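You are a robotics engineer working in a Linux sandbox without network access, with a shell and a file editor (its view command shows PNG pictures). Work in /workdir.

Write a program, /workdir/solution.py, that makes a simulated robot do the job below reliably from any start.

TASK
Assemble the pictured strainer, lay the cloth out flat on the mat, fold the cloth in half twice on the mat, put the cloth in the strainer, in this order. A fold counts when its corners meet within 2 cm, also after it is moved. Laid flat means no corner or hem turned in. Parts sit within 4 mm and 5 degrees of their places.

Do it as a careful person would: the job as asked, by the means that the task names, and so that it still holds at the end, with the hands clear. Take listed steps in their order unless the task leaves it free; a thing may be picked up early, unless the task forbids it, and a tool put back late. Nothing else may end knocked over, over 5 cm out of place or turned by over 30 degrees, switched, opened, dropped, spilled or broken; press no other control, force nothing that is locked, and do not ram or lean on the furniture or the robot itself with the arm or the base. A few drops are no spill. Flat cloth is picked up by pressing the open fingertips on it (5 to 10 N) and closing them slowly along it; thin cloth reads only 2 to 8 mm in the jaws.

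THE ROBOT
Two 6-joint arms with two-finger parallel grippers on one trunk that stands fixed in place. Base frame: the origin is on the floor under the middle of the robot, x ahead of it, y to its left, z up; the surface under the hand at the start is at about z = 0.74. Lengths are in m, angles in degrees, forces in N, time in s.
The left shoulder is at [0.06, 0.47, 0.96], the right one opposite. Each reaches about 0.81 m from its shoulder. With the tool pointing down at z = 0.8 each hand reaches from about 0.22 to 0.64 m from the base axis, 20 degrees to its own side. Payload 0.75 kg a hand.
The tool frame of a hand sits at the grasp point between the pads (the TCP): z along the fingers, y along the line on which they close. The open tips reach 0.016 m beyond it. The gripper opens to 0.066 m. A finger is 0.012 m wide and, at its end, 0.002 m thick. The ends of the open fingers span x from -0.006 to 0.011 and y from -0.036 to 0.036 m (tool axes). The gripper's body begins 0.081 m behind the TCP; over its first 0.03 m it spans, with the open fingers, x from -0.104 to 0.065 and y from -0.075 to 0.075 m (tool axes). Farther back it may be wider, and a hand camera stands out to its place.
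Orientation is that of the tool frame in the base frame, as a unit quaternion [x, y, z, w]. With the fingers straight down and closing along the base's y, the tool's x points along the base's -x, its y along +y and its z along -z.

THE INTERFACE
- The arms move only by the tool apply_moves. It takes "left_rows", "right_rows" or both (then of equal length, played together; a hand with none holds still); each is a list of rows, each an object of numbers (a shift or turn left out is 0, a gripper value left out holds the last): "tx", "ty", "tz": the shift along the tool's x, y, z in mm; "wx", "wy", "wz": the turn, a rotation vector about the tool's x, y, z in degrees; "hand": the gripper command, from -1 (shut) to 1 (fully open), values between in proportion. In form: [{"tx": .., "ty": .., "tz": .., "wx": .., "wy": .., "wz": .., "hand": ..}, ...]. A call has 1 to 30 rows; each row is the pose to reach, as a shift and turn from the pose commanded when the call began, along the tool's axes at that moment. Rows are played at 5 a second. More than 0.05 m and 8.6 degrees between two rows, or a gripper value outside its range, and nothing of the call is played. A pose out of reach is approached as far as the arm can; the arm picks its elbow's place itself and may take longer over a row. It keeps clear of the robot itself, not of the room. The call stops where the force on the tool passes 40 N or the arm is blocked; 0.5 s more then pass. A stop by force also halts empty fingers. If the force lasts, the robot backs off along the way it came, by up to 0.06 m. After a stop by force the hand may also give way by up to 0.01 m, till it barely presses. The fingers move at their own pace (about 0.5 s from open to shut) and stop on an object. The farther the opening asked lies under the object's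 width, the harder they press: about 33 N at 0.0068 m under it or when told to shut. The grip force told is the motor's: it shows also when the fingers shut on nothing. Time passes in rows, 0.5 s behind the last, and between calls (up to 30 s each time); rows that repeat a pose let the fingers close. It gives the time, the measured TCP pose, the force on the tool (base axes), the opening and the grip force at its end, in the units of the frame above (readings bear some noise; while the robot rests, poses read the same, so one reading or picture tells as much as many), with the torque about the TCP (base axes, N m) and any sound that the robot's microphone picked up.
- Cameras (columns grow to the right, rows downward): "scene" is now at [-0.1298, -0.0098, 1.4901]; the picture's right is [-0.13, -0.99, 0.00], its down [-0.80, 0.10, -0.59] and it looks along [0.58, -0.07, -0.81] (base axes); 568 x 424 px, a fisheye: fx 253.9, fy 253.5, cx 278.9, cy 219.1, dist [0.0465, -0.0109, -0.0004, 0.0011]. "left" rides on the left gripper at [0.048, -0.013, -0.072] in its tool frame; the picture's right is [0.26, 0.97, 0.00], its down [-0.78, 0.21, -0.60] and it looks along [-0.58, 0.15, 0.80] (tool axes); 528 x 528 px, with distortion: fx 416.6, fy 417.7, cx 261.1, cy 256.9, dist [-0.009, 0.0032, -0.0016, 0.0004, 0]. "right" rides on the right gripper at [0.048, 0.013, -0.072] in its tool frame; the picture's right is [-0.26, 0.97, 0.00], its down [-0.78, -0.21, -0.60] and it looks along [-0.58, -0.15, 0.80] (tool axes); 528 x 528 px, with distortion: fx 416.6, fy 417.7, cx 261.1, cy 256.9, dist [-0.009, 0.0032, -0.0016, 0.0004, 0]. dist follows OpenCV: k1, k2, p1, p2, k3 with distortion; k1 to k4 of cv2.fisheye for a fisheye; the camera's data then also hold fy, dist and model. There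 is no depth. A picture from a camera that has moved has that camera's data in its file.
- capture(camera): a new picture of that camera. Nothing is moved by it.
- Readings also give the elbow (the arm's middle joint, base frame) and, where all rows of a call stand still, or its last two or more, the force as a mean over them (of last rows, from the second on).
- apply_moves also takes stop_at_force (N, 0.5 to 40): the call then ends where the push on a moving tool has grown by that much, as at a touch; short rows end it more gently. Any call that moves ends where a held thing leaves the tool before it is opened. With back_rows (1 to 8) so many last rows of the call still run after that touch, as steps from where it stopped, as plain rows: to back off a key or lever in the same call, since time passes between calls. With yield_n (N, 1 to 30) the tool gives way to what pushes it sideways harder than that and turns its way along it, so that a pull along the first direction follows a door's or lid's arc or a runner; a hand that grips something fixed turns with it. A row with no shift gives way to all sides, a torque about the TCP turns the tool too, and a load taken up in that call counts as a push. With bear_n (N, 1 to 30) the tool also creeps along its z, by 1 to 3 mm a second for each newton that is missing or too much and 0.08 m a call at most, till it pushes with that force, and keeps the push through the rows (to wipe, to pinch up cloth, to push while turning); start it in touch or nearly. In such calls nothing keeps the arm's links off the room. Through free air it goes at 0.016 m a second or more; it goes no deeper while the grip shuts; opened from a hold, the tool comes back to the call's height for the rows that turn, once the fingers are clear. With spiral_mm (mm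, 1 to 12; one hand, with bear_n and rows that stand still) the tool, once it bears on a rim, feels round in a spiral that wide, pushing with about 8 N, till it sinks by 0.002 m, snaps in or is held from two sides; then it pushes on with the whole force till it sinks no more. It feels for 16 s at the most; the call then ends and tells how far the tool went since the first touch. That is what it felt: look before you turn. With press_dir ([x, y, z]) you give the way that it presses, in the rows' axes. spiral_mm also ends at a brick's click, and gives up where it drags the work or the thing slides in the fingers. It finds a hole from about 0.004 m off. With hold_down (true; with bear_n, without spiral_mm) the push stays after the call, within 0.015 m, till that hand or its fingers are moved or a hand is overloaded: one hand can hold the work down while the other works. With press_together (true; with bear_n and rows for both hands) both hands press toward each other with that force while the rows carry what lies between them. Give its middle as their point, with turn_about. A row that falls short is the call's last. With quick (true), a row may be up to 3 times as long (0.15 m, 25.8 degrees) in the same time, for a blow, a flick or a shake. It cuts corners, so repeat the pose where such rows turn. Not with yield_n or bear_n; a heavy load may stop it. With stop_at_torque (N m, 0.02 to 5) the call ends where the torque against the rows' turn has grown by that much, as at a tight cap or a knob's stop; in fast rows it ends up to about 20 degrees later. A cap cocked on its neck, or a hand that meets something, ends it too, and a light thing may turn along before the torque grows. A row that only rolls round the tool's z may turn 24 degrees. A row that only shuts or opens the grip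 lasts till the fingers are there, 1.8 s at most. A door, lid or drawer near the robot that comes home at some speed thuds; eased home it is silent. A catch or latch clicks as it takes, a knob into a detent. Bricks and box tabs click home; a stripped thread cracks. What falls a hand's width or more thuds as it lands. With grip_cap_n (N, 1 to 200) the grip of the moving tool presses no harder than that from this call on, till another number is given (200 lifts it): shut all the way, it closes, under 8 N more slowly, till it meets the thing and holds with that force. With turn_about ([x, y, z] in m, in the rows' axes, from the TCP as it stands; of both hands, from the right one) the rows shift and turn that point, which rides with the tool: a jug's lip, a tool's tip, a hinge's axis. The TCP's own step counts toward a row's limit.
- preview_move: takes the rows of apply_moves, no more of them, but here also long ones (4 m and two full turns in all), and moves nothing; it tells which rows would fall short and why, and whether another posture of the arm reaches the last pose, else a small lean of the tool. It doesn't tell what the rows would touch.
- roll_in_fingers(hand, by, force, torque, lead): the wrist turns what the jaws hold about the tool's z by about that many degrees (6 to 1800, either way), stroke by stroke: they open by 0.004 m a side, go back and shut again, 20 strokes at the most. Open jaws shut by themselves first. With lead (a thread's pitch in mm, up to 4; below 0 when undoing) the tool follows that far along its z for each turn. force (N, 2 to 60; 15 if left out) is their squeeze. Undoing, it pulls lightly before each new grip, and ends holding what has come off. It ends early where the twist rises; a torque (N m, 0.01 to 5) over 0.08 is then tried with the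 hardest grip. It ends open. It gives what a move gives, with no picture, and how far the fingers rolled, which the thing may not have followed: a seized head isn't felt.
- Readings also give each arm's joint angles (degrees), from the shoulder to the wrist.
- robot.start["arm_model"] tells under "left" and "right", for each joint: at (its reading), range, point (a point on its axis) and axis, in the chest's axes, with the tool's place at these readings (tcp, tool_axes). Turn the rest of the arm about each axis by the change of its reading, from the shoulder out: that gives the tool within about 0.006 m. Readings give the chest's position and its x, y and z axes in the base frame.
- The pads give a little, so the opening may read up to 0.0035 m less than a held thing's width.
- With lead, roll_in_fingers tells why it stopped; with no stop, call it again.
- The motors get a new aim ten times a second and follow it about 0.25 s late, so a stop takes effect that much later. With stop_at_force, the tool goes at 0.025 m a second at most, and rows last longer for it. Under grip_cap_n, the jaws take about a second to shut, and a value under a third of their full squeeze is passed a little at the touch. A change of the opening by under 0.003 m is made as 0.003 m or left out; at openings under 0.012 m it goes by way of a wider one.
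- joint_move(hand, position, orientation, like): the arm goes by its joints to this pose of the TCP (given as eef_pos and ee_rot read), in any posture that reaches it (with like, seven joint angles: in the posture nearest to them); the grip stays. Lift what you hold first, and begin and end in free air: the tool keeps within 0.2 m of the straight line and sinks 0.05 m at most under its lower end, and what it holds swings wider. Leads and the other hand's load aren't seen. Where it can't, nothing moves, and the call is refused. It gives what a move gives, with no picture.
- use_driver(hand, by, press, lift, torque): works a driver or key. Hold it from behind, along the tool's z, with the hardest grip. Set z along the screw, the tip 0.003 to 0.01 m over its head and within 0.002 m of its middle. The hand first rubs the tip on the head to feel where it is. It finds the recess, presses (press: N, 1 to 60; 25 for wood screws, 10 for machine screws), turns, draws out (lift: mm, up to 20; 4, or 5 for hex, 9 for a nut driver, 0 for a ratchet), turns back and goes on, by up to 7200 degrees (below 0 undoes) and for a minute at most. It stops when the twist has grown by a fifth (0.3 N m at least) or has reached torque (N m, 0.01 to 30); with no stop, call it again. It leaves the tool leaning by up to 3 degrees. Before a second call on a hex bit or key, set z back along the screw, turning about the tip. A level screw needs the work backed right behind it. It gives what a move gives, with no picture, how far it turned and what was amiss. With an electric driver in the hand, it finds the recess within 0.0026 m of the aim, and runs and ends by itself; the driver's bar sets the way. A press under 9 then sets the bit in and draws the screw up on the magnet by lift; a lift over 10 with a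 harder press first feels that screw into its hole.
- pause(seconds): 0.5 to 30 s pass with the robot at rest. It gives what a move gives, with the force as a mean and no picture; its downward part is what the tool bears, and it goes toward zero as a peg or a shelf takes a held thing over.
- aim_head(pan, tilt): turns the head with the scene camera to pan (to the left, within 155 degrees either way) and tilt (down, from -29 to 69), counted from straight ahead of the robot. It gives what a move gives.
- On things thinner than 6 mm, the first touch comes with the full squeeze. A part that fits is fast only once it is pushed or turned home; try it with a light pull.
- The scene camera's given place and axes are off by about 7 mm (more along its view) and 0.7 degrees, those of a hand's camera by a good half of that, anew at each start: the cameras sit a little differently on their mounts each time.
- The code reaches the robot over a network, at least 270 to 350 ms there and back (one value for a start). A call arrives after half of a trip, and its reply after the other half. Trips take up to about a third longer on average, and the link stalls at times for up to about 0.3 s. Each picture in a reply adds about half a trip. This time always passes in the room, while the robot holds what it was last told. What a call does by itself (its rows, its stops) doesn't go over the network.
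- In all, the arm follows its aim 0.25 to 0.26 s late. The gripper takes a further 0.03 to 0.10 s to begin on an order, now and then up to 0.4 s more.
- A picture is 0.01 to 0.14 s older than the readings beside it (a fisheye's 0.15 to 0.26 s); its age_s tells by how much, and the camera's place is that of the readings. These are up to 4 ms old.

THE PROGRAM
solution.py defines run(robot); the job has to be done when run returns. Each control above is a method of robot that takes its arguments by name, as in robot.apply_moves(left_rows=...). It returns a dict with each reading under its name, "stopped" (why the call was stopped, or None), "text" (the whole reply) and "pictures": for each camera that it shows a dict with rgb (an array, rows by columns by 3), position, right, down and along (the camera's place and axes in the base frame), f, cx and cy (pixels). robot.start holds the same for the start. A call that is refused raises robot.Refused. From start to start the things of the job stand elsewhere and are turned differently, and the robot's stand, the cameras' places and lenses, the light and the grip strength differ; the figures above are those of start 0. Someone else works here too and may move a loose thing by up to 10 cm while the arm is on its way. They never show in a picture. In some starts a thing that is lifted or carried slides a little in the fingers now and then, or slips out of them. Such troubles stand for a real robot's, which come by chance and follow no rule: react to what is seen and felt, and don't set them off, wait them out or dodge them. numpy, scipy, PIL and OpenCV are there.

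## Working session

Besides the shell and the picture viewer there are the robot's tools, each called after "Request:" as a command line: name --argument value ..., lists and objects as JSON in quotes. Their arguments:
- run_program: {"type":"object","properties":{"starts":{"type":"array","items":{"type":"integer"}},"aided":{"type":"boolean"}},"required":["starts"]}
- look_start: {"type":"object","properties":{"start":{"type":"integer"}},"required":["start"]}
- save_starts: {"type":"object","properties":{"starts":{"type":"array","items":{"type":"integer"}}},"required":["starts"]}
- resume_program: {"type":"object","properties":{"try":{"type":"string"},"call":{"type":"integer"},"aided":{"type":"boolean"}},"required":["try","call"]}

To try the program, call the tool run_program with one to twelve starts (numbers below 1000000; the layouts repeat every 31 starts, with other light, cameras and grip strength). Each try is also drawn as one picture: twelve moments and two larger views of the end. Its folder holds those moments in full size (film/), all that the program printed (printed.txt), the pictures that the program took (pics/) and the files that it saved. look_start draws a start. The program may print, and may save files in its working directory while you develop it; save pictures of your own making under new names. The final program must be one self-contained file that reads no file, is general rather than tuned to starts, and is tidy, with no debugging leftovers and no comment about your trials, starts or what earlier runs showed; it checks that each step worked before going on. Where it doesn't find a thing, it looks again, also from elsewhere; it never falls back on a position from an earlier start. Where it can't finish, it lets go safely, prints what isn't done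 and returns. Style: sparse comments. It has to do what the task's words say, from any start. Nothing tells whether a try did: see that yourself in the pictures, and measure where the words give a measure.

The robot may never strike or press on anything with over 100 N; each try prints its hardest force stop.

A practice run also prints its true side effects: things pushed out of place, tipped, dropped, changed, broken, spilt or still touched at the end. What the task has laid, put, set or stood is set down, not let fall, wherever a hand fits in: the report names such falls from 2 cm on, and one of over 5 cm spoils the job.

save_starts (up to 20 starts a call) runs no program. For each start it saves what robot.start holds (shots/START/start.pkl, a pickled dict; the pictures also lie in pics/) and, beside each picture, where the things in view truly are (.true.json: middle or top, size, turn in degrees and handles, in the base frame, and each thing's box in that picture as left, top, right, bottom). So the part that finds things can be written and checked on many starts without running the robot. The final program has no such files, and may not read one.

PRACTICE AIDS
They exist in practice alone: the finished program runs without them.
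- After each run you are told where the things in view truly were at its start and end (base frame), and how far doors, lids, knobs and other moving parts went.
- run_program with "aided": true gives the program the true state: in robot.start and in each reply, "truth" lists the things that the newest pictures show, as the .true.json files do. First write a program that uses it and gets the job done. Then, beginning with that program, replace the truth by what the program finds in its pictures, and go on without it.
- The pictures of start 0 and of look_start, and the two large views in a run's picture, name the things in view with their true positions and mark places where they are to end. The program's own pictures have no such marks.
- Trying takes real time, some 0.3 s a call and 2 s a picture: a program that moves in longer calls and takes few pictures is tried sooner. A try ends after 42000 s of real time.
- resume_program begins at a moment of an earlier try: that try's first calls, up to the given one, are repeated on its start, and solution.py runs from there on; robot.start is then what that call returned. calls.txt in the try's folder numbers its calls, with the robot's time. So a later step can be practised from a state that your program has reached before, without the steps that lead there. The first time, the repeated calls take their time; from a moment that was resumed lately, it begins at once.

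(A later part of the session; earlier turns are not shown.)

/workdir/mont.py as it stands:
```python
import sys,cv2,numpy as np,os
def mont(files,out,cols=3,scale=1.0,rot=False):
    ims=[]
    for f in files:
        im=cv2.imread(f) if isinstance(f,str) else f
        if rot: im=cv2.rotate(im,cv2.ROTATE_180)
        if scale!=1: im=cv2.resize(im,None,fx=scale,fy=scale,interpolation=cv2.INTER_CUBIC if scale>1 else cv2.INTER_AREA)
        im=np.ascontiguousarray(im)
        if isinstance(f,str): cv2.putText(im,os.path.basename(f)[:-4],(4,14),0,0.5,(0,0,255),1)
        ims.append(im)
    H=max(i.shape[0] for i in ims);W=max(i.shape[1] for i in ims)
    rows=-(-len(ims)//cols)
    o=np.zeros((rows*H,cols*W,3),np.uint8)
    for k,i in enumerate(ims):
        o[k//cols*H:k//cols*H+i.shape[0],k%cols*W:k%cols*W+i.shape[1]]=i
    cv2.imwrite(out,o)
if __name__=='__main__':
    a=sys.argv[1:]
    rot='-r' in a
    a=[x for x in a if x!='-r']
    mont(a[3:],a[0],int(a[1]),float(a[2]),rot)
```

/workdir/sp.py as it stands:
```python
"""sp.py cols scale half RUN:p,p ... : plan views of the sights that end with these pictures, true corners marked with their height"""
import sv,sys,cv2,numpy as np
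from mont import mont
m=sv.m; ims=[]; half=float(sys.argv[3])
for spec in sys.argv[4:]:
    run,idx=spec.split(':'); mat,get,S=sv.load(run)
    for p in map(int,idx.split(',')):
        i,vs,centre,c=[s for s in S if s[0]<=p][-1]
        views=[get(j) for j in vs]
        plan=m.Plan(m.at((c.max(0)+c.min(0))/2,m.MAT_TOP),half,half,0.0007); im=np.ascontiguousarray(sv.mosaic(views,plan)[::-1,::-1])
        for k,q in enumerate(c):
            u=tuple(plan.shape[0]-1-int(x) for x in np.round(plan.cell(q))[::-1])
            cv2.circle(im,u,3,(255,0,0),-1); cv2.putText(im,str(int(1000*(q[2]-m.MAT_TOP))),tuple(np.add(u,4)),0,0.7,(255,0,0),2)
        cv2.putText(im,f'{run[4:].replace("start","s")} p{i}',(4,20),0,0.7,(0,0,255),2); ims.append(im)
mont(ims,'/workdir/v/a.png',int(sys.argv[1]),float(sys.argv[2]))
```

Request:
run_program --starts '[0,1,2,4,5,6,7,8,10,11]' --aided true

```text
start 0: the program ran to its end; ended at 423 s after 180 calls; force stops 0; side effects: none; picture: runs/024_start0/film.png
truly, at the start (base frame, m): bearer rail middle [0.568, -0.399, 0.757], turned -91.0 degrees; bearer rail middle [0.756, -0.447, 0.757], turned -93.0 degrees; bearer rail middle [0.659, -0.173, 0.757], turned -86.0 degrees; strainer middle [0.387, 0.274, 0.758], turned -86.0 degrees; cloth middle [0.605, 0.208, 0.757], its own corners [[0.647, 0.301, 0.741], [0.632, 0.202, 0.741], [0.604, 0.084, 0.748], [0.618, 0.283, 0.747]], 27% lying open; mat top [0.453, -0.05, 0.744], turned 90.0 degrees; strain sieve top [0.387, 0.274, 0.751], turned -86.0 degrees; stoneware dish middle [0.398, -0.375, 0.765], turned -90.0 degrees
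truly, at the end (base frame, m): bearer rail middle [0.568, -0.399, 0.757], turned -91.0 degrees; bearer rail middle [0.756, -0.447, 0.757], turned -93.0 degrees; bearer rail middle [0.659, -0.173, 0.757], turned -86.0 degrees; strainer middle [0.362, 0.539, 0.758], turned -87.0 degrees; cloth middle [0.361, 0.004, 0.75], its own corners [[0.324, -0.057, 0.745], [0.307, -0.039, 0.745], [0.344, -0.018, 0.745], [0.335, -0.024, 0.745]], 25% lying open; mat top [0.453, -0.05, 0.744], turned 90.0 degrees; strain sieve top [0.362, 0.539, 0.751], turned -87.0 degrees; stoneware dish middle [0.398, -0.375, 0.765], turned -90.0 degrees

start 1: the program ran to its end; ended at 472 s after 229 calls; force stops 0; side effects: none; picture: runs/024_start1/film.png
truly, at the start (base frame, m): bearer rail middle [0.558, -0.252, 0.757], turned -96.0 degrees; bearer rail middle [0.716, -0.315, 0.757], turned -87.0 degrees; bearer rail middle [0.633, -0.25, 0.757], turned -81.0 degrees; strainer middle [0.381, 0.395, 0.758], turned -84.0 degrees; cloth middle [0.584, 0.402, 0.755], its own corners [[0.677, 0.468, 0.742], [0.644, 0.372, 0.741], [0.53, 0.336, 0.741], [0.572, 0.469, 0.774]], 31% lying open; mat top [0.453, 0.1, 0.744], turned 90.0 degrees; strain sieve top [0.381, 0.395, 0.751], turned -84.0 degrees
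truly, at the end (base frame, m): bearer rail middle [0.558, -0.252, 0.757], turned -96.0 degrees; bearer rail middle [0.716, -0.315, 0.757], turned -87.0 degrees; bearer rail middle [0.633, -0.25, 0.757], turned -81.0 degrees; strainer middle [0.362, 0.542, 0.758], turned -84.0 degrees; cloth middle [0.337, 0.05, 0.749], its own corners [[0.239, 0.043, 0.75], [0.241, 0.033, 0.741], [0.277, -0.029, 0.753], [0.307, -0.04, 0.745]], 32% lying open; mat top [0.453, 0.1, 0.744], turned 90.0 degrees; strain sieve top [0.362, 0.542, 0.751], turned -84.0 degrees; stoneware dish middle [0.398, -0.225, 0.765], turned -90.0 degrees

start 2: the program ran to its end; ended at 471 s after 215 calls; force stops 0; side effects: none; picture: runs/024_start2/film.png
truly, at the start (base frame, m): bearer rail middle [0.565, -0.299, 0.757], turned -91.0 degrees; bearer rail middle [0.603, -0.27, 0.757], turned -90.0 degrees; bearer rail middle [0.685, -0.237, 0.757], turned -92.0 degrees; strainer middle [0.386, 0.444, 0.758], turned -179.0 degrees; cloth middle [0.571, 0.336, 0.757], its own corners [[0.643, 0.421, 0.741], [0.642, 0.331, 0.744], [0.532, 0.228, 0.742], [0.58, 0.382, 0.762]], 27% lying open; mat top [0.453, 0.05, 0.744], turned 90.0 degrees; strain sieve top [0.386, 0.444, 0.751], turned -179.0 degrees; stoneware dish middle [0.398, -0.275, 0.765], turned -90.0 degrees; leaflet middle [0.794, 0.161, 0.873], turned -94.0 degrees
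truly, at the end (base frame, m): bearer rail middle [0.565, -0.299, 0.757], turned -91.0 degrees; bearer rail middle [0.603, -0.27, 0.757], turned -90.0 degrees; bearer rail middle [0.685, -0.237, 0.757], turned -92.0 degrees; strainer middle [0.366, 0.541, 0.758], turned -179.0 degrees; cloth middle [0.405, 0.038, 0.75], its own corners [[0.441, -0.003, 0.745], [0.506, 0.0, 0.745], [0.336, -0.027, 0.745], [0.333, -0.017, 0.745]], 38% lying open; mat top [0.453, 0.05, 0.744], turned 90.0 degrees; strain sieve top [0.366, 0.541, 0.751], turned -179.0 degrees; stoneware dish middle [0.398, -0.275, 0.765], turned -90.0 degrees

start 4: the program ran to its end; ended at 668 s after 300 calls; force stops 0; side effects: none; picture: runs/024_start4/film.png
truly, at the start (base frame, m): bearer rail middle [0.549, -0.298, 0.757], turned -89.0 degrees; bearer rail middle [0.6, -0.284, 0.757], turned -87.0 degrees; bearer rail middle [0.706, -0.346, 0.757], turned -76.0 degrees; strainer middle [0.381, 0.453, 0.758], turned 7.0 degrees; cloth middle [0.604, 0.359, 0.758], its own corners [[0.682, 0.435, 0.741], [0.678, 0.334, 0.741], [0.567, 0.3, 0.741], [0.618, 0.408, 0.765]], 28% lying open; mat top [0.453, 0.05, 0.744], turned 90.0 degrees; strain sieve top [0.381, 0.453, 0.751], turned 7.0 degrees; stoneware dish middle [0.398, -0.275, 0.765], turned -90.0 degrees; leaflet middle [0.728, 0.028, 0.873], turned -90.0 degrees
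truly, at the end (base frame, m): bearer rail middle [0.549, -0.298, 0.757], turned -89.0 degrees; bearer rail middle [0.6, -0.284, 0.757], turned -87.0 degrees; bearer rail middle [0.706, -0.346, 0.757], turned -76.0 degrees; strainer middle [0.359, 0.638, 0.758], turned 7.0 degrees; cloth middle [0.37, 0.014, 0.752], its own corners [[0.307, 0.008, 0.747], [0.331, -0.038, 0.745], [0.303, -0.021, 0.745], [0.308, -0.026, 0.745]], 25% lying open; mat top [0.453, 0.05, 0.744], turned 90.0 degrees; strain sieve top [0.359, 0.638, 0.751], turned 7.0 degrees; stoneware dish middle [0.398, -0.275, 0.765], turned -90.0 degrees

start 5: the program ran to its end; ended at 595 s after 262 calls; force stops 0; side effects: none; picture: runs/024_start5/film.png
truly, at the start (base frame, m): bearer rail middle [0.554, -0.361, 0.757], turned -89.0 degrees; bearer rail middle [0.635, -0.387, 0.757], turned -93.0 degrees; bearer rail middle [0.71, -0.41, 0.757], turned 96.0 degrees; strainer middle [0.372, 0.295, 0.758], turned -94.0 degrees; cloth middle [0.617, 0.239, 0.763], its own corners [[0.661, 0.328, 0.741], [0.643, 0.229, 0.741], [0.601, 0.123, 0.746], [0.646, 0.312, 0.765]], 22% lying open; mat top [0.453, -0.05, 0.744], turned 90.0 degrees; strain sieve top [0.372, 0.295, 0.751], turned -94.0 degrees; stoneware dish middle [0.398, -0.375, 0.765], turned -90.0 degrees
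truly, at the end (base frame, m): bearer rail middle [0.554, -0.361, 0.757], turned -89.0 degrees; bearer rail middle [0.635, -0.387, 0.757], turned -93.0 degrees; bearer rail middle [0.71, -0.41, 0.757], turned 96.0 degrees; strainer middle [0.358, 0.544, 0.758], turned -95.0 degrees; cloth middle [0.387, 0.055, 0.755], its own corners [[0.315, 0.008, 0.773], [0.428, 0.149, 0.741], [0.297, 0.079, 0.749], [0.284, 0.013, 0.745]], 30% lying open; mat top [0.453, -0.05, 0.744], turned 90.0 degrees; strain sieve top [0.358, 0.544, 0.751], turned -95.0 degrees; stoneware dish middle [0.398, -0.375, 0.765], turned -90.0 degrees

start 6: the program ran to its end; ended at 489 s after 208 calls; force stops 0; side effects: none; picture: runs/024_start6/film.png
truly, at the start (base frame, m): bearer rail middle [0.553, -0.373, 0.757], turned -87.0 degrees; bearer rail middle [0.603, -0.385, 0.757], turned -89.0 degrees; bearer rail middle [0.682, -0.332, 0.757], turned -92.0 degrees; strainer middle [0.375, 0.323, 0.758], turned 84.0 degrees; cloth middle [0.613, 0.262, 0.758], its own corners [[0.685, 0.328, 0.741], [0.648, 0.24, 0.741], [0.573, 0.196, 0.749], [0.603, 0.341, 0.757]], 23% lying open; mat top [0.453, -0.05, 0.744], turned 90.0 degrees; strain sieve top [0.375, 0.323, 0.751], turned 84.0 degrees; stoneware dish middle [0.398, -0.375, 0.765], turned -90.0 degrees
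truly, at the end (base frame, m): bearer rail middle [0.553, -0.373, 0.757], turned -87.0 degrees; bearer rail middle [0.603, -0.385, 0.757], turned -89.0 degrees; bearer rail middle [0.682, -0.332, 0.757], turned -92.0 degrees; strainer middle [0.367, 0.535, 0.758], turned 83.0 degrees; cloth middle [0.388, 0.016, 0.752], its own corners [[0.301, 0.068, 0.745], [0.373, -0.037, 0.747], [0.343, -0.056, 0.745], [0.31, -0.029, 0.745]], 31% lying open; mat top [0.453, -0.05, 0.744], turned 90.0 degrees; strain sieve top [0.367, 0.535, 0.751], turned 83.0 degrees; stoneware dish middle [0.398, -0.375, 0.765], turned -90.0 degrees

start 7: the program ran to its end; ended at 452 s after 195 calls; force stops 0; side effects: none; picture: runs/024_start7/film.png
truly, at the start (base frame, m): bearer rail middle [0.557, -0.435, 0.757], turned -92.0 degrees; bearer rail middle [0.603, -0.37, 0.757], turned -90.0 degrees; bearer rail middle [0.653, -0.29, 0.757], turned -98.0 degrees; strainer middle [0.385, 0.282, 0.758], turned -84.0 degrees; cloth middle [0.596, 0.262, 0.756], its own corners [[0.646, 0.353, 0.741], [0.627, 0.245, 0.741], [0.562, 0.154, 0.741], [0.618, 0.323, 0.742]], 25% lying open; mat top [0.453, -0.05, 0.744], turned 90.0 degrees; strain sieve top [0.385, 0.282, 0.751], turned -84.0 degrees; stoneware dish middle [0.398, -0.375, 0.765], turned -90.0 degrees
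truly, at the end (base frame, m): bearer rail middle [0.557, -0.435, 0.757], turned -92.0 degrees; bearer rail middle [0.603, -0.37, 0.757], turned -90.0 degrees; bearer rail middle [0.653, -0.29, 0.757], turned -98.0 degrees; strainer middle [0.369, 0.542, 0.758], turned -85.0 degrees; cloth middle [0.377, 0.019, 0.751], its own corners [[0.316, -0.028, 0.747], [0.335, -0.036, 0.748], [0.317, -0.04, 0.745], [0.327, -0.011, 0.745]], 25% lying open; mat top [0.453, -0.05, 0.744], turned 90.0 degrees; strain sieve top [0.369, 0.542, 0.751], turned -85.0 degrees; stoneware dish middle [0.398, -0.375, 0.765], turned -90.0 degrees

start 8: the program ran to its end; ended at 510 s after 217 calls; force stops 0; side effects: none; picture: runs/024_start8/film.png
truly, at the start (base frame, m): bearer rail middle [0.551, -0.399, 0.757], turned -88.0 degrees; bearer rail middle [0.601, -0.373, 0.757], turned -92.0 degrees; bearer rail middle [0.677, -0.373, 0.757], turned -80.0 degrees; strainer middle [0.381, 0.253, 0.758], turned -94.0 degrees; cloth middle [0.566, 0.271, 0.756], its own corners [[0.646, 0.341, 0.741], [0.645, 0.252, 0.747], [0.518, 0.185, 0.741], [0.494, 0.319, 0.783]], 31% lying open; mat top [0.453, -0.05, 0.744], turned 90.0 degrees; strain sieve top [0.381, 0.253, 0.751], turned -94.0 degrees; stoneware dish middle [0.398, -0.375, 0.765], turned -90.0 degrees
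truly, at the end (base frame, m): bearer rail middle [0.551, -0.399, 0.757], turned -88.0 degrees; bearer rail middle [0.601, -0.373, 0.757], turned -92.0 degrees; bearer rail middle [0.677, -0.373, 0.757], turned -80.0 degrees; strainer middle [0.368, 0.54, 0.758], turned -95.0 degrees; cloth middle [0.31, 0.001, 0.754], its own corners [[0.274, -0.162, 0.763], [0.3, -0.03, 0.769], [0.219, 0.089, 0.744], [0.389, -0.046, 0.749]], 35% lying open; mat top [0.453, -0.05, 0.744], turned 90.0 degrees; strain sieve top [0.368, 0.54, 0.751], turned -95.0 degrees

start 10: the program ran to its end; ended at 490 s after 238 calls; force stops 0; side effects: none; picture: runs/024_start10/film.png
truly, at the start (base frame, m): bearer rail middle [0.553, -0.378, 0.757], turned -89.0 degrees; bearer rail middle [0.626, -0.403, 0.757], turned -81.0 degrees; bearer rail middle [0.718, -0.412, 0.757], turned 87.0 degrees; strainer middle [0.389, 0.314, 0.758], turned 0.0 degrees; cloth middle [0.626, 0.264, 0.758], its own corners [[0.682, 0.347, 0.741], [0.649, 0.247, 0.741], [0.588, 0.17, 0.761], [0.64, 0.342, 0.743]], 25% lying open; mat top [0.453, -0.05, 0.744], turned 90.0 degrees; strain sieve top [0.389, 0.314, 0.751], turned 0.0 degrees
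truly, at the end (base frame, m): bearer rail middle [0.553, -0.378, 0.757], turned -89.0 degrees; bearer rail middle [0.626, -0.403, 0.757], turned -81.0 degrees; bearer rail middle [0.718, -0.412, 0.757], turned 87.0 degrees; strainer middle [0.365, 0.544, 0.758], turned -1.0 degrees; cloth middle [0.343, -0.064, 0.751], its own corners [[0.299, -0.254, 0.743], [0.435, -0.072, 0.747], [0.286, 0.118, 0.757], [0.451, -0.057, 0.764]], 46% lying open; mat top [0.453, -0.05, 0.744], turned 90.0 degrees; strain sieve top [0.365, 0.544, 0.751], turned -1.0 degrees; stoneware dish middle [0.398, -0.375, 0.765], turned -90.0 degrees

start 11: the program ran to its end; ended at 485 s after 223 calls; force stops 0; side effects: none; picture: runs/024_start11/film.png
truly, at the start (base frame, m): bearer rail middle [0.549, -0.353, 0.757], turned 88.0 degrees; bearer rail middle [0.602, -0.261, 0.757], turned -95.0 degrees; bearer rail middle [0.673, -0.314, 0.757], turned -93.0 degrees; strainer middle [0.38, 0.384, 0.758], turned -85.0 degrees; cloth middle [0.59, 0.355, 0.762], its own corners [[0.643, 0.438, 0.741], [0.619, 0.343, 0.741], [0.57, 0.251, 0.743], [0.612, 0.408, 0.742]], 23% lying open; mat top [0.453, 0.05, 0.744], turned 90.0 degrees; strain sieve top [0.38, 0.384, 0.751], turned -85.0 degrees; stoneware dish middle [0.398, -0.275, 0.765], turned -90.0 degrees
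truly, at the end (base frame, m): bearer rail middle [0.549, -0.353, 0.757], turned 88.0 degrees; bearer rail middle [0.602, -0.261, 0.757], turned -95.0 degrees; bearer rail middle [0.673, -0.314, 0.757], turned -93.0 degrees; strainer middle [0.369, 0.539, 0.758], turned -86.0 degrees; cloth middle [0.415, 0.238, 0.751], its own corners [[0.442, 0.274, 0.752], [0.443, 0.246, 0.761], [0.496, 0.089, 0.75], [0.381, 0.18, 0.754]], 34% lying open; mat top [0.453, 0.05, 0.744], turned 90.0 degrees; strain sieve top [0.369, 0.539, 0.751], turned -86.0 degrees; stoneware dish middle [0.398, -0.275, 0.765], turned -90.0 degrees
```

```bash
cd /workdir && python3 sumr.py 024 | sed 's/ ([0-9.]* [0-9.inf]* [0-9]*, [0-9]*)//g' | cut -c1-200
```

```text
== runs/024_start0
21/p4 open 0.27 Cl off6 P1.8 kite0.4 tip 89 0.27 kite0.43 tip 16 0.23 P2.1 str0.0>0.241 T
59/p8 open 0.97 [z 1 1 5 1 sides 269 258 271 272 shear 2.6]
59/p8 FLAT open 0.97 D0 -1>0 P0.0/0.0 D1 1>0 P0.0/0.0
84/p12 SQUARED open 0.97 [z 1 1 4 1 sides 269 260 271 271 shear 2.5] P2.1/2.3
102/p15 FOLD1 open 0.51 gaps [([0, -12, 0], 1), ([16, -12, 0], 1)] most 283 z[1, 1, 1, 1] P4.4/6.0 P3.6/3.4
127/p18 FOLD2 open 0.26 gaps [([5, 18, -3], 1), ([-17, -4, 0], 3)] most 24 z[4, 3, 1, 3] P0.0
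141/p20 PATTED open 0.26 gaps [([4, 18, -3], 1), ([-17, -6, 0], 3)] most 26 z[4, 3, 1, 3] P6.2
160/p23 MOVED open 0.25 gaps [([-1, 23, 2], 3), ([7, -3, -1], 1)] most 28 z[1, 3, 1, 2] P6.8
180/p26 MOVED open 0.25 gaps [([-37, -21, 0], 1), ([-11, -33, 0], 1)] most 43 z[1, 1, 1, 1]
180/p26 open 0.25
== runs/024_start1
20/p4 open 0.31 Cl off3 P3.0 kite0.36 tip 90 0.22 tip 38 0.26 P2.2 str0.0>0.295 T
57/p9 open 0.43 H0Rlow far-away P1.1/2.2 P1.1 P1.1 T
89/p13 open 0.97 [z 1 0 1 7 sides 272 267 258 267 shear -4.7]
89/p13 FLAT open 0.97 D1 -9>0 P0.0/0.0 D0 9>15 P0.0/0.0
113/p17 SQUARED open 0.98 [z -3 -3 0 5 sides 272 266 268 272 shear -3.4] D0 6>12 P0.0/0.0
129/p21 SQUARED open 1.0  [z -3 -3 -1 4 sides 273 271 274 275 shear -1.4] P2.2/2.2
147/p24 FOLD1 open 0.52 gaps [([1, 5, -2], 1), ([0, 6, 0], 9)] most 278 z[1, 9, 9, 3] P7.8/8.9 P8.1/8.9
171/p27 FOLD2 open 0.32 gaps [([42, -82, -4], 7), ([-68, 73, -1], 0)] most 114 z[11, 0, 7, 1] P0.0
182/p29 PATTED open 0.32 gaps [([42, -82, -4], 7), ([-68, 73, -1], 0)] most 114 z[11, 0, 7, 1] P0.0 P0.0 P0.0
206/p31 MOVED open 0.32 gaps [([30, -11, -6], 1), ([-3, 11, 9], 6)] most 107 z[6, -3, 7, 1] P0.0 P0.0 P0.0
229/p33 MOVED open 0.32 gaps [([30, -11, -8], 1), ([-2, 10, 9], 6)] most 107 z[6, -3, 9, 1]
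229/p33 open 0.32
== runs/024_start2
21/p4 open 0.27 Cl off2 P1.4 kite0.4 tip 47 0.25 kite0.42 tip 23 0.26 P1.8 str0.0>0.323 T
62/p8 open 0.54 H1Rplain far-away P2.2/2.2 T
81/p10 open 0.98 [z 1 1 2 2 sides 275 258 270 268 shear 0.8]
81/p10 FLAT open 0.98 D0 -5>0 P0.0/0.0 D1 5>11 P0.0/0.0
104/p12 SQUARED open 0.99 [z 1 1 1 1 sides 276 270 274 276 shear 0.6] D1 4>10 P0.0/0.0
118/p14 SQUARED open 1.0  [z 1 1 1 1 sides 276 272 275 276 shear -0.5] P1.8/2.5
137/p17 FOLD1 open 0.52 gaps [([-1, -3, 0], 1), ([1, -1, -1], 5)] most 278 z[5, 6, 1, 1] P8.6/4.0 P7.6/3.6
164/p20 FOLD2 open 0.3 gaps [([-27, 8, -4], 1), ([16, -25, -3], 1)] most 51 z[1, 1, 5, 4] P0.0
177/p22 PATTED open 0.3 gaps [([-27, 8, -4], 1), ([16, -25, -3], 1)] most 51 z[1, 1, 5, 4] P8.6
196/p25 MOVED open 0.34 gaps [([-66, -35, 0], 1), ([-109, -41, 2], 4)] most 116 z[1, 2, 4, 1] P5.0
215/p28 MOVED open 0.38 gaps [([170, 28, 0], 1), ([108, 15, 0], 1)] most 173 z[1, 1, 1, 1]
215/p28 open 0.38
== runs/024_start4
24/p4 open 0.28 Cl off3 P0.0 P0.0 F
44/p6 open 0.32 Cl off68 P3.4 kite0.43 tip 15 0.23 kite0.28 tip 17 0.20 P0.0 P1.5 str0.0>0.269 T
94/p10 open 0.64 H1Rlow far-away P2.1/0.0 P0.0 P0.3 F
118/p12 open 0.69 H0Rplain far-away P2.1/2.1 str0.0>0.194 T
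142/p14 open 0.79 [z 4 4 10 1 sides 157 266 200 271 shear 5.0] H0Rback near-away P0.0/2.2 P2.2 T
169/p16 open 0.82 [z 4 1 6 4 sides 273 216 268 183 shear 2.1] H0Rlow near-toward P2.1/2.1 T
186/p18 open 0.95 [z 1 8 16 5 sides 266 255 271 257 shear -3.7]
186/p18 FLAT open 0.95 D1 -2>0 P0.0/0.0 D0 2>0 P0.0/0.0
208/p20 SQUARED open 0.97 [z 1 6 12 4 sides 270 264 272 269 shear -1.4] P2.2/2.2
227/p23 FOLD1 open 0.52 gaps [([14, 16, 0], 1), ([-8, 13, -9], 1)] most 287 z[10, 1, 1, 1] P3.5/3.4
247/p26 FOLD2 open 0.26 gaps [([-5, 18, -4], 1), ([-19, 7, 5], 8)] most 41 z[1, 3, 5, 8] P0.0
262/p28 PATTED open 0.27 gaps [([-5, 18, -3], 1), ([-20, 8, 5], 7)] most 42 z[1, 2, 4, 7] P5.0
281/p31 MOVED open 0.25 gaps [([-7, 18, 0], 1), ([21, -6, 0], 1)] most 43 z[1, 1, 1, 1] P5.2
300/p34 MOVED open 0.25 gaps [([4, 29, 2], 3), ([23, -12, 0], 1)] most 51 z[3, 1, 1, 1]
300/p34 open 0.25
== runs/024_start5
23/p4 open 0.22 Cl off3 P2.9 kite0.4 tip 37 0.18 kite0.3 tip 17 0.23 P2.2 str0.0>0.253 T
61/p8 open 0.45 Cl off1 P2.6 kite0.43 tip 59 0.26 kite0.38 tip 58 0.24 P7.0 str0.0>0.262 T
101/p12 open 0.5 H0Rplain far-away P1.9/5.1 str0.0>0.244 T
127/p14 open 0.97 [z 1 1 2 14 sides 272 260 262 269 shear 2.6]
127/p14 FLAT open 0.97 D0 -8>0 P0.0/0.0 D1 8>14 P0.0/0.0
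149/p16 SQUARED open 0.98 [z 1 1 3 11 sides 274 260 269 275 shear 0.8] D1 5>11 P0.0/0.0
163/p18 SQUARED open 0.99 [z 1 1 3 9 sides 274 262 271 275 shear 0.4] P2.2/2.2
181/p21 FOLD1 open 0.51 gaps [([0, 0, -2], 1), ([-10, -2, 9], 12)] most 271 z[12, 3, 3, 1] P2.6/3.8
201/p24 FOLD2 open 0.29 gaps [([-42, -52, 2], 5), ([35, 75, -12], 1)] most 83 z[13, 3, 1, 5] STOP:right hand out of reach, approached as far as the ar STOP:right hand out of reach, approached as far a
214/p26 PATTED open 0.29 gaps [([-42, -52, 2], 5), ([35, 75, -12], 1)] most 83 z[13, 3, 1, 5] P0.0 P1.9 P4.5
245/p29 MOVED open 0.33 gaps [([128, 182, -17], 9), ([-37, 29, 11], 12)] most 232 z[26, 9, 12, 1] P7.0
262/p32 MOVED open 0.3 gaps [([114, 140, -32], -3), ([14, 66, 4], 5)] most 198 z[29, -3, 5, 1]
262/p32 open 0.3
== runs/024_start6
23/p4 open 0.23 Cl off1 P0.0 P8.1 STOP:slip F
44/p6 open 0.24 Cl off39 P2.3 kite0.34 tip 34 0.23 P3.9 str0.0>0.269 T
77/p9 open 0.67 H0Rback far-away P2.4/2.1 T
94/p11 open 0.97 [z 1 1 8 4 sides 268 270 248 255 shear 6.3]
94/p11 FLAT open 0.97 D0 -4>0 P0.0/0.0 D1 4>10 P0.0/0.0
117/p13 SQUARED open 0.99 [z 0 1 4 1 sides 271 275 250 257 shear 5.3] P2.4/2.1
135/p16 FOLD1 open 0.5 gaps [([2, -9, -1], 1), ([17, -23, -5], 5)] most 276 z[10, 5, 1, 2] P4.4/4.2
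154/p19 FOLD2 open 0.27 gaps [([14, 7, -1], 2), ([-37, -18, 0], 1)] most 41 z[2, 1, 3, 1] P0.0
169/p21 PATTED open 0.27 gaps [([14, 5, 1], 2), ([-38, -16, 0], 1)] most 41 z[2, 1, 1, 1] P5.2
189/p24 MOVED open 0.3 gaps [([-29, 34, -1], 1), ([-70, 72, 0], 1)] most 101 z[1, 1, 2, 1] P6.0
208/p27 MOVED open 0.31 gaps [([30, 19, 2], 3), ([-10, 97, 0], 1)] most 130 z[1, 3, 1, 1]
208/p27 open 0.31
== runs/024_start7
22/p4 open 0.25 Cl off2 P1.9 kite0.48 tip 28 0.25 P2.5 str0.0>0.282 T
60/p9 open 0.54 H0Rlow far-away P2.0/2.4 T
79/p11 open 0.98 [z 6 1 11 10 sides 275 269 264 267 shear -2.0]
79/p11 FLAT open 0.98 D1 -4>0 P0.0/0.0 D0 4>10 P0.0/0.0
104/p15 SQUARED open 0.99 [z 6 1 9 5 sides 275 272 272 272 shear -1.6] P2.3/2.1
122/p18 FOLD1 open 0.51 gaps [([1, 7, -10], 1), ([0, 6, -5], 1)] most 281 z[6, 1, 1, 11] P4.2/3.3
143/p21 FOLD2 open 0.27 gaps [([-2, 11, 0], 3), ([5, 3, -6], 1)] most 27 z[7, 3, 3, 1] P0.0
156/p23 PATTED open 0.27 gaps [([-2, 11, 0], 3), ([5, 1, -4], 1)] most 26 z[5, 3, 3, 1] P4.6
176/p26 MOVED open 0.26 gaps [([9, 10, -7], 1), ([14, 1, 7], 8)] most 23 z[8, 8, 1, 1] P6.9
195/p29 MOVED open 0.25 gaps [([11, 17, -2], 1), ([18, 4, 3], 4)] most 30 z[3, 4, 1, 1]
195/p29 open 0.25
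== runs/024_start8
21/p4 open 0.35 Cl off1 P2.2 kite0.46 tip 54 0.26 P2.4 str0.0>0.274 T
56/p9 open 0.44 H1Rplain far-away P1.9/4.1 T
75/p11 open 0.46 Cl off2 P2.4 kite0.41 tip 54 0.26 P1.9 str0.0>0.280 T
110/p14 open 0.53 H1Rback far-away P1.9/0.0 P2.7 T
134/p16 open 0.94 [z 13 9 4 13 sides 275 207 241 265 shear -8.7] H1Rlow near-away P2.4/2.4 T
152/p18 open 0.88 [z 1 14 16 15 sides 268 207 270 222 shear 1.5] H0Rplain near-toward P2.2/8.6 STOP:slip F
171/p20 open 0.22 Cl off23 P7.0 kite0.32 tip 18 0.20 tip 35 0.20 kite0.26 tip 18 0.23 P2.7 str0.0>0.264 T
217/p26 open 0.35
== runs/024_start10
20/p4 open 0.25 Cl off2 P2.4 kite0.49 tip 83 0.22 P2.4 str0.0>0.258 T
57/p9 open 0.55 H1Rlow far-away P2.1/2.4 T
79/p13 open 0.98 [z 13 10 3 1 sides 270 265 262 266 shear 3.1]
79/p13 FLAT open 0.98 D0 -4>0 P0.0/0.0 D1 4>10 P0.0/0.0
102/p15 SQUARED open 1.0  [z 10 9 2 1 sides 273 273 272 275 shear 1.8] P2.1/2.1
120/p18 FOLD1 open 0.52 gaps [([0, -3, -12], 4), ([-1, -6, -8], 4)] most 277 z[16, 12, 4, 4] P9.5/3.8 P9.5/3.2
145/p21 FOLD2 open 0.33 gaps [([-11, -26, -5], 1), ([3, -17, -9], 2)] most 104 z[1, 6, 11, 2] P0.0
157/p23 PATTED open 0.33 gaps [([-11, -26, -5], 1), ([3, -17, -9], 2)] most 104 z[1, 6, 11, 2] P0.0 P0.0 P0.0
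182/p25 MOVED open 0.33 gaps [([43, 63, -1], 1), ([57, 72, -5], 6)] most 104 z[1, 6, 11, 2] P3.8
200/p28 MOVED open 0.31 gaps [([77, 38, 0], 10), ([29, 61, 0], 1)] most 87 z[1, 10, 10, 1]
200/p28 open 0.31 Cl off0 P2.4 kite0.33 tip 69 0.29 P2.1 str0.0>0.321 T
238/p33 open 0.46
== runs/024_start11
20/p4 open 0.23 Cl off4 P2.3 kite0.41 tip 18 0.20 P1.9 str0.0>0.196 T
53/p7 open 0.97 [z 26 -3 1 1 sides 251 264 271 268 shear 1.1]
53/p7 FLAT open 0.97 D1 -4>0 P0.0/0.0 D0 4>10 P0.0/0.0
76/p9 SQUARED open 0.98 [z 9 -3 1 1 sides 267 270 274 272 shear 2.4] P1.9/2.1
94/p12 FOLD1 open 0.52 gaps [([-1, -10, -2], 1), ([1, -7, -5], 7)] most 280 z[12, 3, 1, 7] P8.2/4.2 P8.6/8.7
120/p15 FOLD2 open 0.33 gaps [([-69, 124, -14], -1), ([28, -87, 0], 12)] most 142 z[13, 12, -1, 12] P0.0
131/p17 PATTED open 0.33 gaps [([-69, 124, -14], -1), ([28, -87, 0], 12)] most 142 z[13, 12, -1, 12] P15.8
146/p19 MOVED open 0.33 gaps [([30, -22, 13], 12), ([11, -15, 1], 13)] most 142 z[13, 12, -1, 12] P0.0 P0.0 P0.0
171/p21 MOVED open 0.34 gaps [([-43, 97, 3], 11), ([-64, 104, -15], -3)] most 139 z[8, 12, -3, 11]
171/p21 open 0.34 H0Rplain near-toward STOP:slip P10.6/12.2 F
187/p23 open 0.34 Cl off128 P6.8 kite0.34 tip 18 0.22 kite0.37 tip 29 0.24 kite0.33 tip 25 0.24 F
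223/p30 open 0.34
```

```bash
cd /workdir && python3 sp.py 5 0.62 0.17 024_start0:18 024_start1:27 024_start2:20 024_start4:26 024_start5:24 024_start6:19 024_start7:21 024_start10:21 024_start11:15 024_start7:26; for s in 0 1 2 4 5 6 7 10 11; do echo s$s; sed -n '/FOLD1/,/FOLD2/p' runs/024_start$s/dbg.txt | grep -E "FOLD|gathered|lifted|laid" | sed 's/gaps.*most//' | cut -c1-140; done
```

```text
s0
[102 217s p15] FOLD1 open 0.51  283 [[334, -140, 1], [318, -128, 1], [315, 143, 1], [315, 131, 1]]
[115 255s p15] gathered open 0.43  247 [[342, -126, 1], [327, -111, 1], [319, 121, 2], [319, 113, 1]]
[118 264s p15] lifted open 0.09  36 [[305, 99, 29], [308, 112, 50], [321, 131, 33], [317, 120, 29]]
[120 271s p16] laid open 0.25  26 [[313, 105, 3], [332, 123, 4], [319, 126, 1], [316, 120, 3]]
[127 282s p18] FOLD2 open 0.26  24 [[318, 110, 4], [336, 126, 3], [323, 128, 1], [319, 122, 3]]
s1
[147 307s p24] FOLD1 open 0.52  278 [[312, 107, 1], [313, -165, 9], [313, -171, 9], [311, 102, 3]]
[160 334s p24] gathered open 0.45  243 [[322, 95, 1], [314, -146, 8], [311, -148, 9], [317, 83, 4]]
[163 344s p24] lifted open 0.11  98 [[274, -13, -3], [320, -39, 1], [307, -98, 33], [288, -97, 45]]
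[165 351s p25] laid open 0.3  115 [[272, -8, 9], [278, -43, -1], [318, -109, 5], [331, -106, 3]]
[171 362s p27] FOLD2 open 0.32  114 [[278, -26, 11], [280, -43, 0], [319, -108, 7], [347, -116, 1]]
s2
[137 291s p17] FOLD1 open 0.52  278 [[316, -150, 5], [315, -149, 6], [314, 128, 1], [313, 125, 1]]
[152 333s p17] gathered open 0.43  223 [[310, -122, 5], [306, -113, 7], [313, 101, 2], [313, 99, 1]]
[155 342s p17] lifted open 0.08  50 [[318, -90, 17], [310, -120, 57], [305, -95, 45], [307, -98, 41]]
[157 349s p18] laid open 0.26  52 [[304, -93, 1], [348, -121, 1], [332, -100, 4], [329, -96, 4]]
[164 362s p20] FOLD2 open 0.3  51 [[307, -95, 1], [349, -124, 1], [334, -103, 5], [333, -99, 4]]
s4
[227 495s p23] FOLD1 open 0.52  287 [[315, -143, 10], [306, 128, 1], [320, 144, 1], [307, -130, 1]]
[235 514s p23] gathered open 0.44  248 [[310, -119, 9], [308, 111, 1], [318, 129, 1], [305, -109, 1]]
[238 523s p23] lifted open 0.1  40 [[311, -70, 18], [290, -86, 49], [303, -71, 26], [295, -82, 24]]
[240 529s p24] laid open 0.23  41 [[297, -59, 1], [325, -90, 2], [303, -77, 4], [305, -84, 7]]
[247 543s p26] FOLD2 open 0.26  41 [[298, -59, 1], [324, -91, 3], [303, -77, 5], [305, -84, 8]]
s5
[181 422s p21] FOLD1 open 0.51  271 [[321, -126, 12], [331, -124, 3], [311, 146, 3], [311, 146, 1]]
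[189 443s p21] gathered open 0.45  255 [[351, -128, 10], [356, -116, 4], [314, 124, 3], [314, 124, 1]]
[192 452s p21] lifted open 0.12  79 [[265, 75, 7], [284, 113, 34], [316, 120, 32], [335, 61, 1]]
[194 459s p22] laid open 0.27  82 [[274, 42, 13], [314, 110, 3], [308, 116, 2], [273, 59, 5]]
[201 472s p24] FOLD2 open 0.29  83 [[274, 42, 13], [315, 110, 3], [308, 116, 1], [273, 59, 5]]
s6
[135 288s p16] FOLD1 open 0.5  276 [[318, 136, 10], [336, 114, 5], [316, -140, 1], [314, -131, 2]]
[143 315s p16] gathered open 0.42  219 [[307, 95, 11], [337, 93, 6], [326, -124, 1], [315, -101, 1]]
[146 324s p16] lifted open 0.07  38 [[310, 131, 50], [315, 96, 48], [304, 114, 26], [302, 131, 59]]
[148 331s p17] laid open 0.23  34 [[346, 136, 1], [321, 113, 1], [321, 119, 2], [348, 134, 3]]
[154 341s p19] FOLD2 open 0.27  41 [[360, 144, 2], [346, 131, 1], [346, 137, 3], [382, 149, 1]]
s7
[122 255s p18] FOLD1 open 0.51  281 [[304, -129, 6], [304, -123, 1], [309, 152, 1], [308, 145, 11]]
[131 277s p18] gathered open 0.42  236 [[301, -103, 7], [308, -108, 1], [313, 128, 1], [309, 113, 10]]
[134 286s p18] lifted open 0.08  37 [[287, 134, 43], [291, 115, 30], [295, 124, 28], [316, 134, 50]]
[136 294s p19] laid open 0.25  26 [[315, 132, 6], [304, 112, 3], [303, 122, 2], [322, 132, 1]]
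[143 305s p21] FOLD2 open 0.27  27 [[327, 117, 7], [316, 98, 3], [314, 109, 3], [332, 120, 1]]
s10
[120 245s p18] FOLD1 open 0.52  277 [[311, 152, 16], [309, -119, 12], [308, -125, 4], [311, 149, 4]]
[134 280s p18] gathered open 0.42  241 [[325, 130, 15], [315, -99, 11], [316, -111, 4], [324, 128, 4]]
[137 289s p18] lifted open 0.1  97 [[322, 108, 35], [286, 137, 46], [292, 59, 1], [323, 59, 1]]
[139 296s p19] laid open 0.3  107 [[314, 117, 1], [329, 145, 5], [267, 73, 9], [271, 55, 2]]
[145 307s p21] FOLD2 open 0.33  104 [[314, 117, 1], [325, 143, 6], [268, 71, 11], [271, 54, 2]]
s11
[94 195s p12] FOLD1 open 0.52  280 [[308, 129, 12], [307, -141, 3], [306, -151, 1], [309, 122, 7]]
[108 225s p12] gathered open 0.43  241 [[307, 104, 10], [318, -126, 3], [320, -137, 1], [310, 101, 7]]
[111 234s p12] lifted open 0.12  110 [[277, -97, 42], [307, -89, 31], [319, -15, 1], [289, 5, 2]]
[113 241s p13] laid open 0.3  133 [[315, -94, 16], [312, -86, 12], [254, 23, -1], [284, 1, 12]]
[120 254s p15] FOLD2 open 0.33  142 [[323, -101, 13], [312, -86, 12], [254, 23, -1], [284, 1, 12]]
```

View /workdir/v/a.png

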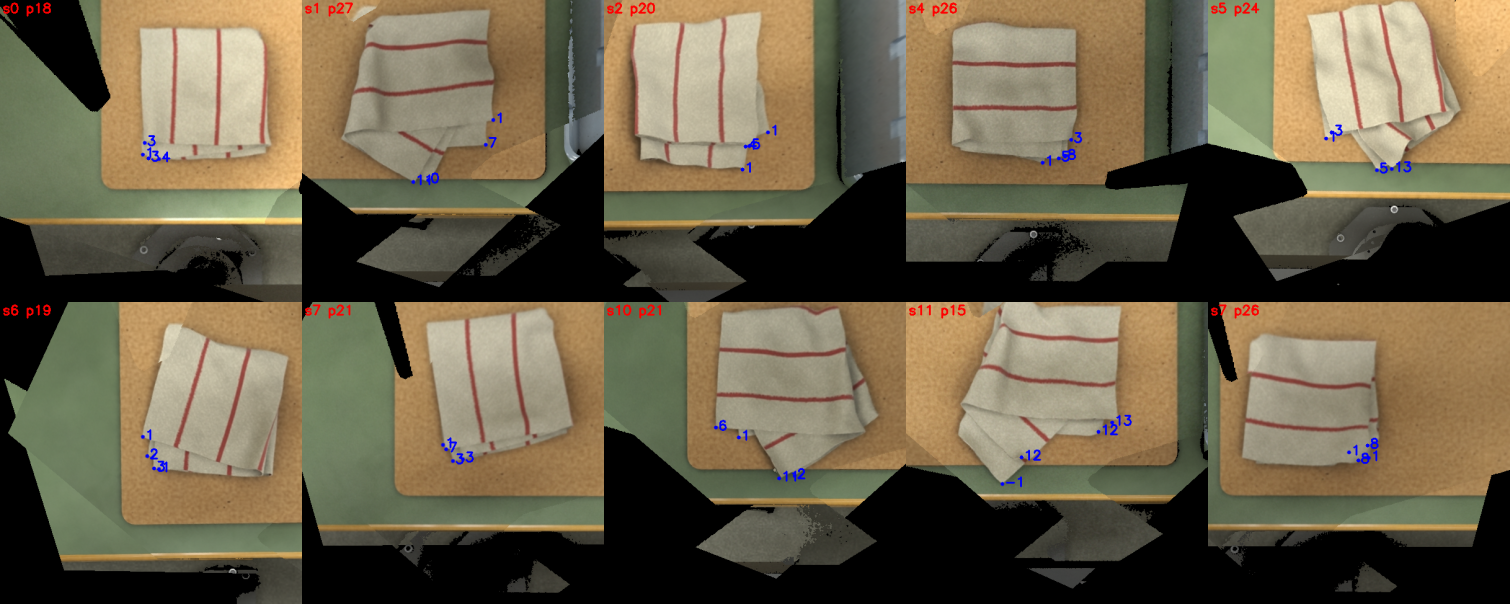

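```bash
cd /workdir && grep -n -i "scoop" exp/*.py src_v019/*.py | cut -c1-220 | head -20; ls src_v019; for r in 010 011 012 013 014 015 016; do echo == $r; grep -h -i -E "scoop|pinched|trial|style" runs/${r}_*/dbg.txt | cut -c1-190 | head -8; done
```

```text
src_v019/70_cloth.py:11:Pinch = collections.namedtuple('Pinch', 'spot closing opening slide scoop slack creep press', defaults=(0, 0, 0, 0, PRESS))
src_v019/70_cloth.py:115:            R = turn(np.cross(toward(closing), UP) * np.radians(pinch.scoop)) @ tool_down(closing + flip, lean)
10_core.py
15_shapes.py
20_arm.py
30_calibration.py
40_parts.py
50_assembly.py
60_cloth_vision.py
70_cloth.py
75_steps.py
85_dbg.py
== 010
[14 530s p2] pinched [('left', 0.0016, array([1. , 0.6, 1.6]), [0.1, 1.0, 14.3]), ('right', 0.002, array([3.1, 0.7, 1. ]), [0.2, -1.3, 8.8])]
== 011
[14 504s p2] pinched [('left', 0.0013, array([-1.8,  0.3,  1. ]), [-1.8, 0.7, 10.1]), ('right', 0.0021, array([ 1.5, -1. ,  1.2]), [0.7, 0.0, 13.9])]
== 012
[12 527s p2] pinched [('left', 0.0085, array([-10.5,   3.3,   1.4]), [4.9, -2.6, 4.6]), ('right', 0.0018, array([-11.2,  -1.6,   0.9]), [4.9, 2.7, 5.3])]
[14 527s p4] pinched open 0.9 [([235.2, -13.3, -5.0], 1), ([243.0, 0.8, -2.0], 1)] [[294, 173, 6], [529, 160, 1], [535, -102, 1], [292, -103, 3]]
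== 013
[12 526s p2] pinched [('left', 0.0015, array([-11.2,   2.7,   2.2]), [2.3, -1.9, 6.1]), ('right', 0.0016, array([-11.7,   0.5,   0.8]), [5.4, 3.8, 4.9])]
[14 526s p4] pinched open 0.9 [([241.2, -15.2, -6.0], 0), ([244.9, 5.8, -2.0], 1)] [[286, 171, 6], [527, 156, 0], [534, -99, 1], [289, -105, 3]]
== 014
[13 501s p2] pinched [('left', 0.0018, array([-8.7,  3.6,  3.7]), [5.7, -0.9, 6.1]), ('right', 0.0, array([-6.9, -9.9,  1. ]), [5.8, 3.0, 5.5])]
[15 501s p4] pinched open 0.91 [([233.1, 15.4, 1.0], 6), ([262.2, 28.2, 6.0], 11)] [[536, 129, 6], [303, 114, 5], [297, -162, 5], [560, -134, 11]]
== 015
[13 527s p2] pinched [('left', 0.0, array([-10.5,   3.2,   2.4]), [5.8, -3.5, 6.1]), ('right', 0.003, array([-10.4,  -2.9,   0.7]), [5.4, 2.7, 4.5])]
[15 527s p4] pinched open 0.93 [([264.1, -7.9, -7.0], 1), ([246.0, 1.8, -2.0], 1)] [[285, 168, 8], [549, 160, 1], [535, -104, 1], [289, -106, 3]]
== 016
[14 502s p2] pinched [('left', 0.0017, array([-11.5,   1.7,   1.1]), [5.1, -3.2, 4.1]), ('right', 0.001, array([-10.1,  -6.8,   2.2]), [5.7, 3.6, 6.8])]
[16 502s p4] pinched open 0.92 [([248.2, 28.3, -3.0], 2), ([243.2, 35.3, -2.0], 3)] [[532, 133, 2], [284, 105, 5], [294, -170, 5], [538, -135, 3]]
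```

```bash
cd /workdir && ls runs/024_start7/pics | tail -14 | tr '\n' ' '; ls runs/023_start7/pics | tr '\n' ' '; python3 - <<'EOF'
import cv2,glob
from mont import mont
a=sorted(glob.glob('runs/023_start7/pics/17[12]*_left.png'))+sorted(glob.glob('runs/023_start8/pics/13[67]*_left.png'))+sorted(glob.glob('runs/023_start6/pics/10[01]*_left.png'))
print(a)
mont(a,'v/a.png',3,1)
EOF
```

```text
191_left.json 191_left.png 204_scene.json 204_scene.png 211_left.json 211_left.png 213_left.json 213_left.png 225_scene.json 225_scene.png 231_left.json 231_left.png 233_left.json 233_left.png 000_left.json 000_left.png 000_right.json 000_right.png 000_scene.json 000_scene.png 008_left.json 008_left.png 022_scene.json 022_scene.png 024_left.json 024_left.png 027_left.json 027_left.png 042_right.json 042_right.png 068_left.json 068_left.png 069_right.json 069_right.png 073_left.json 073_left.png 074_right.json 074_right.png 091_right.json 091_right.png 099_right.json 099_right.png 107_right.json 107_right.png 139_left.json 139_left.png 140_right.json 140_right.png 142_left.json 142_left.png 143_right.json 143_right.png 170_left.json 170_left.png 171_right.json 171_right.png 175_left.json 175_left.png 176_right.json 176_right.png 185_left.json 185_left.png 186_right.json 186_right.png 190_scene.json 190_scene.png 196_left.json 196_left.png 197_right.json 197_right.png 207_left.json 207_left.png 212_scene.json 212_scene.png 217_left.json 217_left.png 218_right.json 218_right.png 227_right.json 227_right.png 232_scene.json 232_scene.png 237_left.json 237_left.png 238_right.json 238_right.png []Traceback (most recent call last):
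  File "<stdin>", line 5, in <module>
  File "/workdir/mont.py", line 11, in mont
    H=max(i.shape[0] for i in ims);W=max(i.shape[1] for i in ims)
ValueError: max() iterable argument is empty
```

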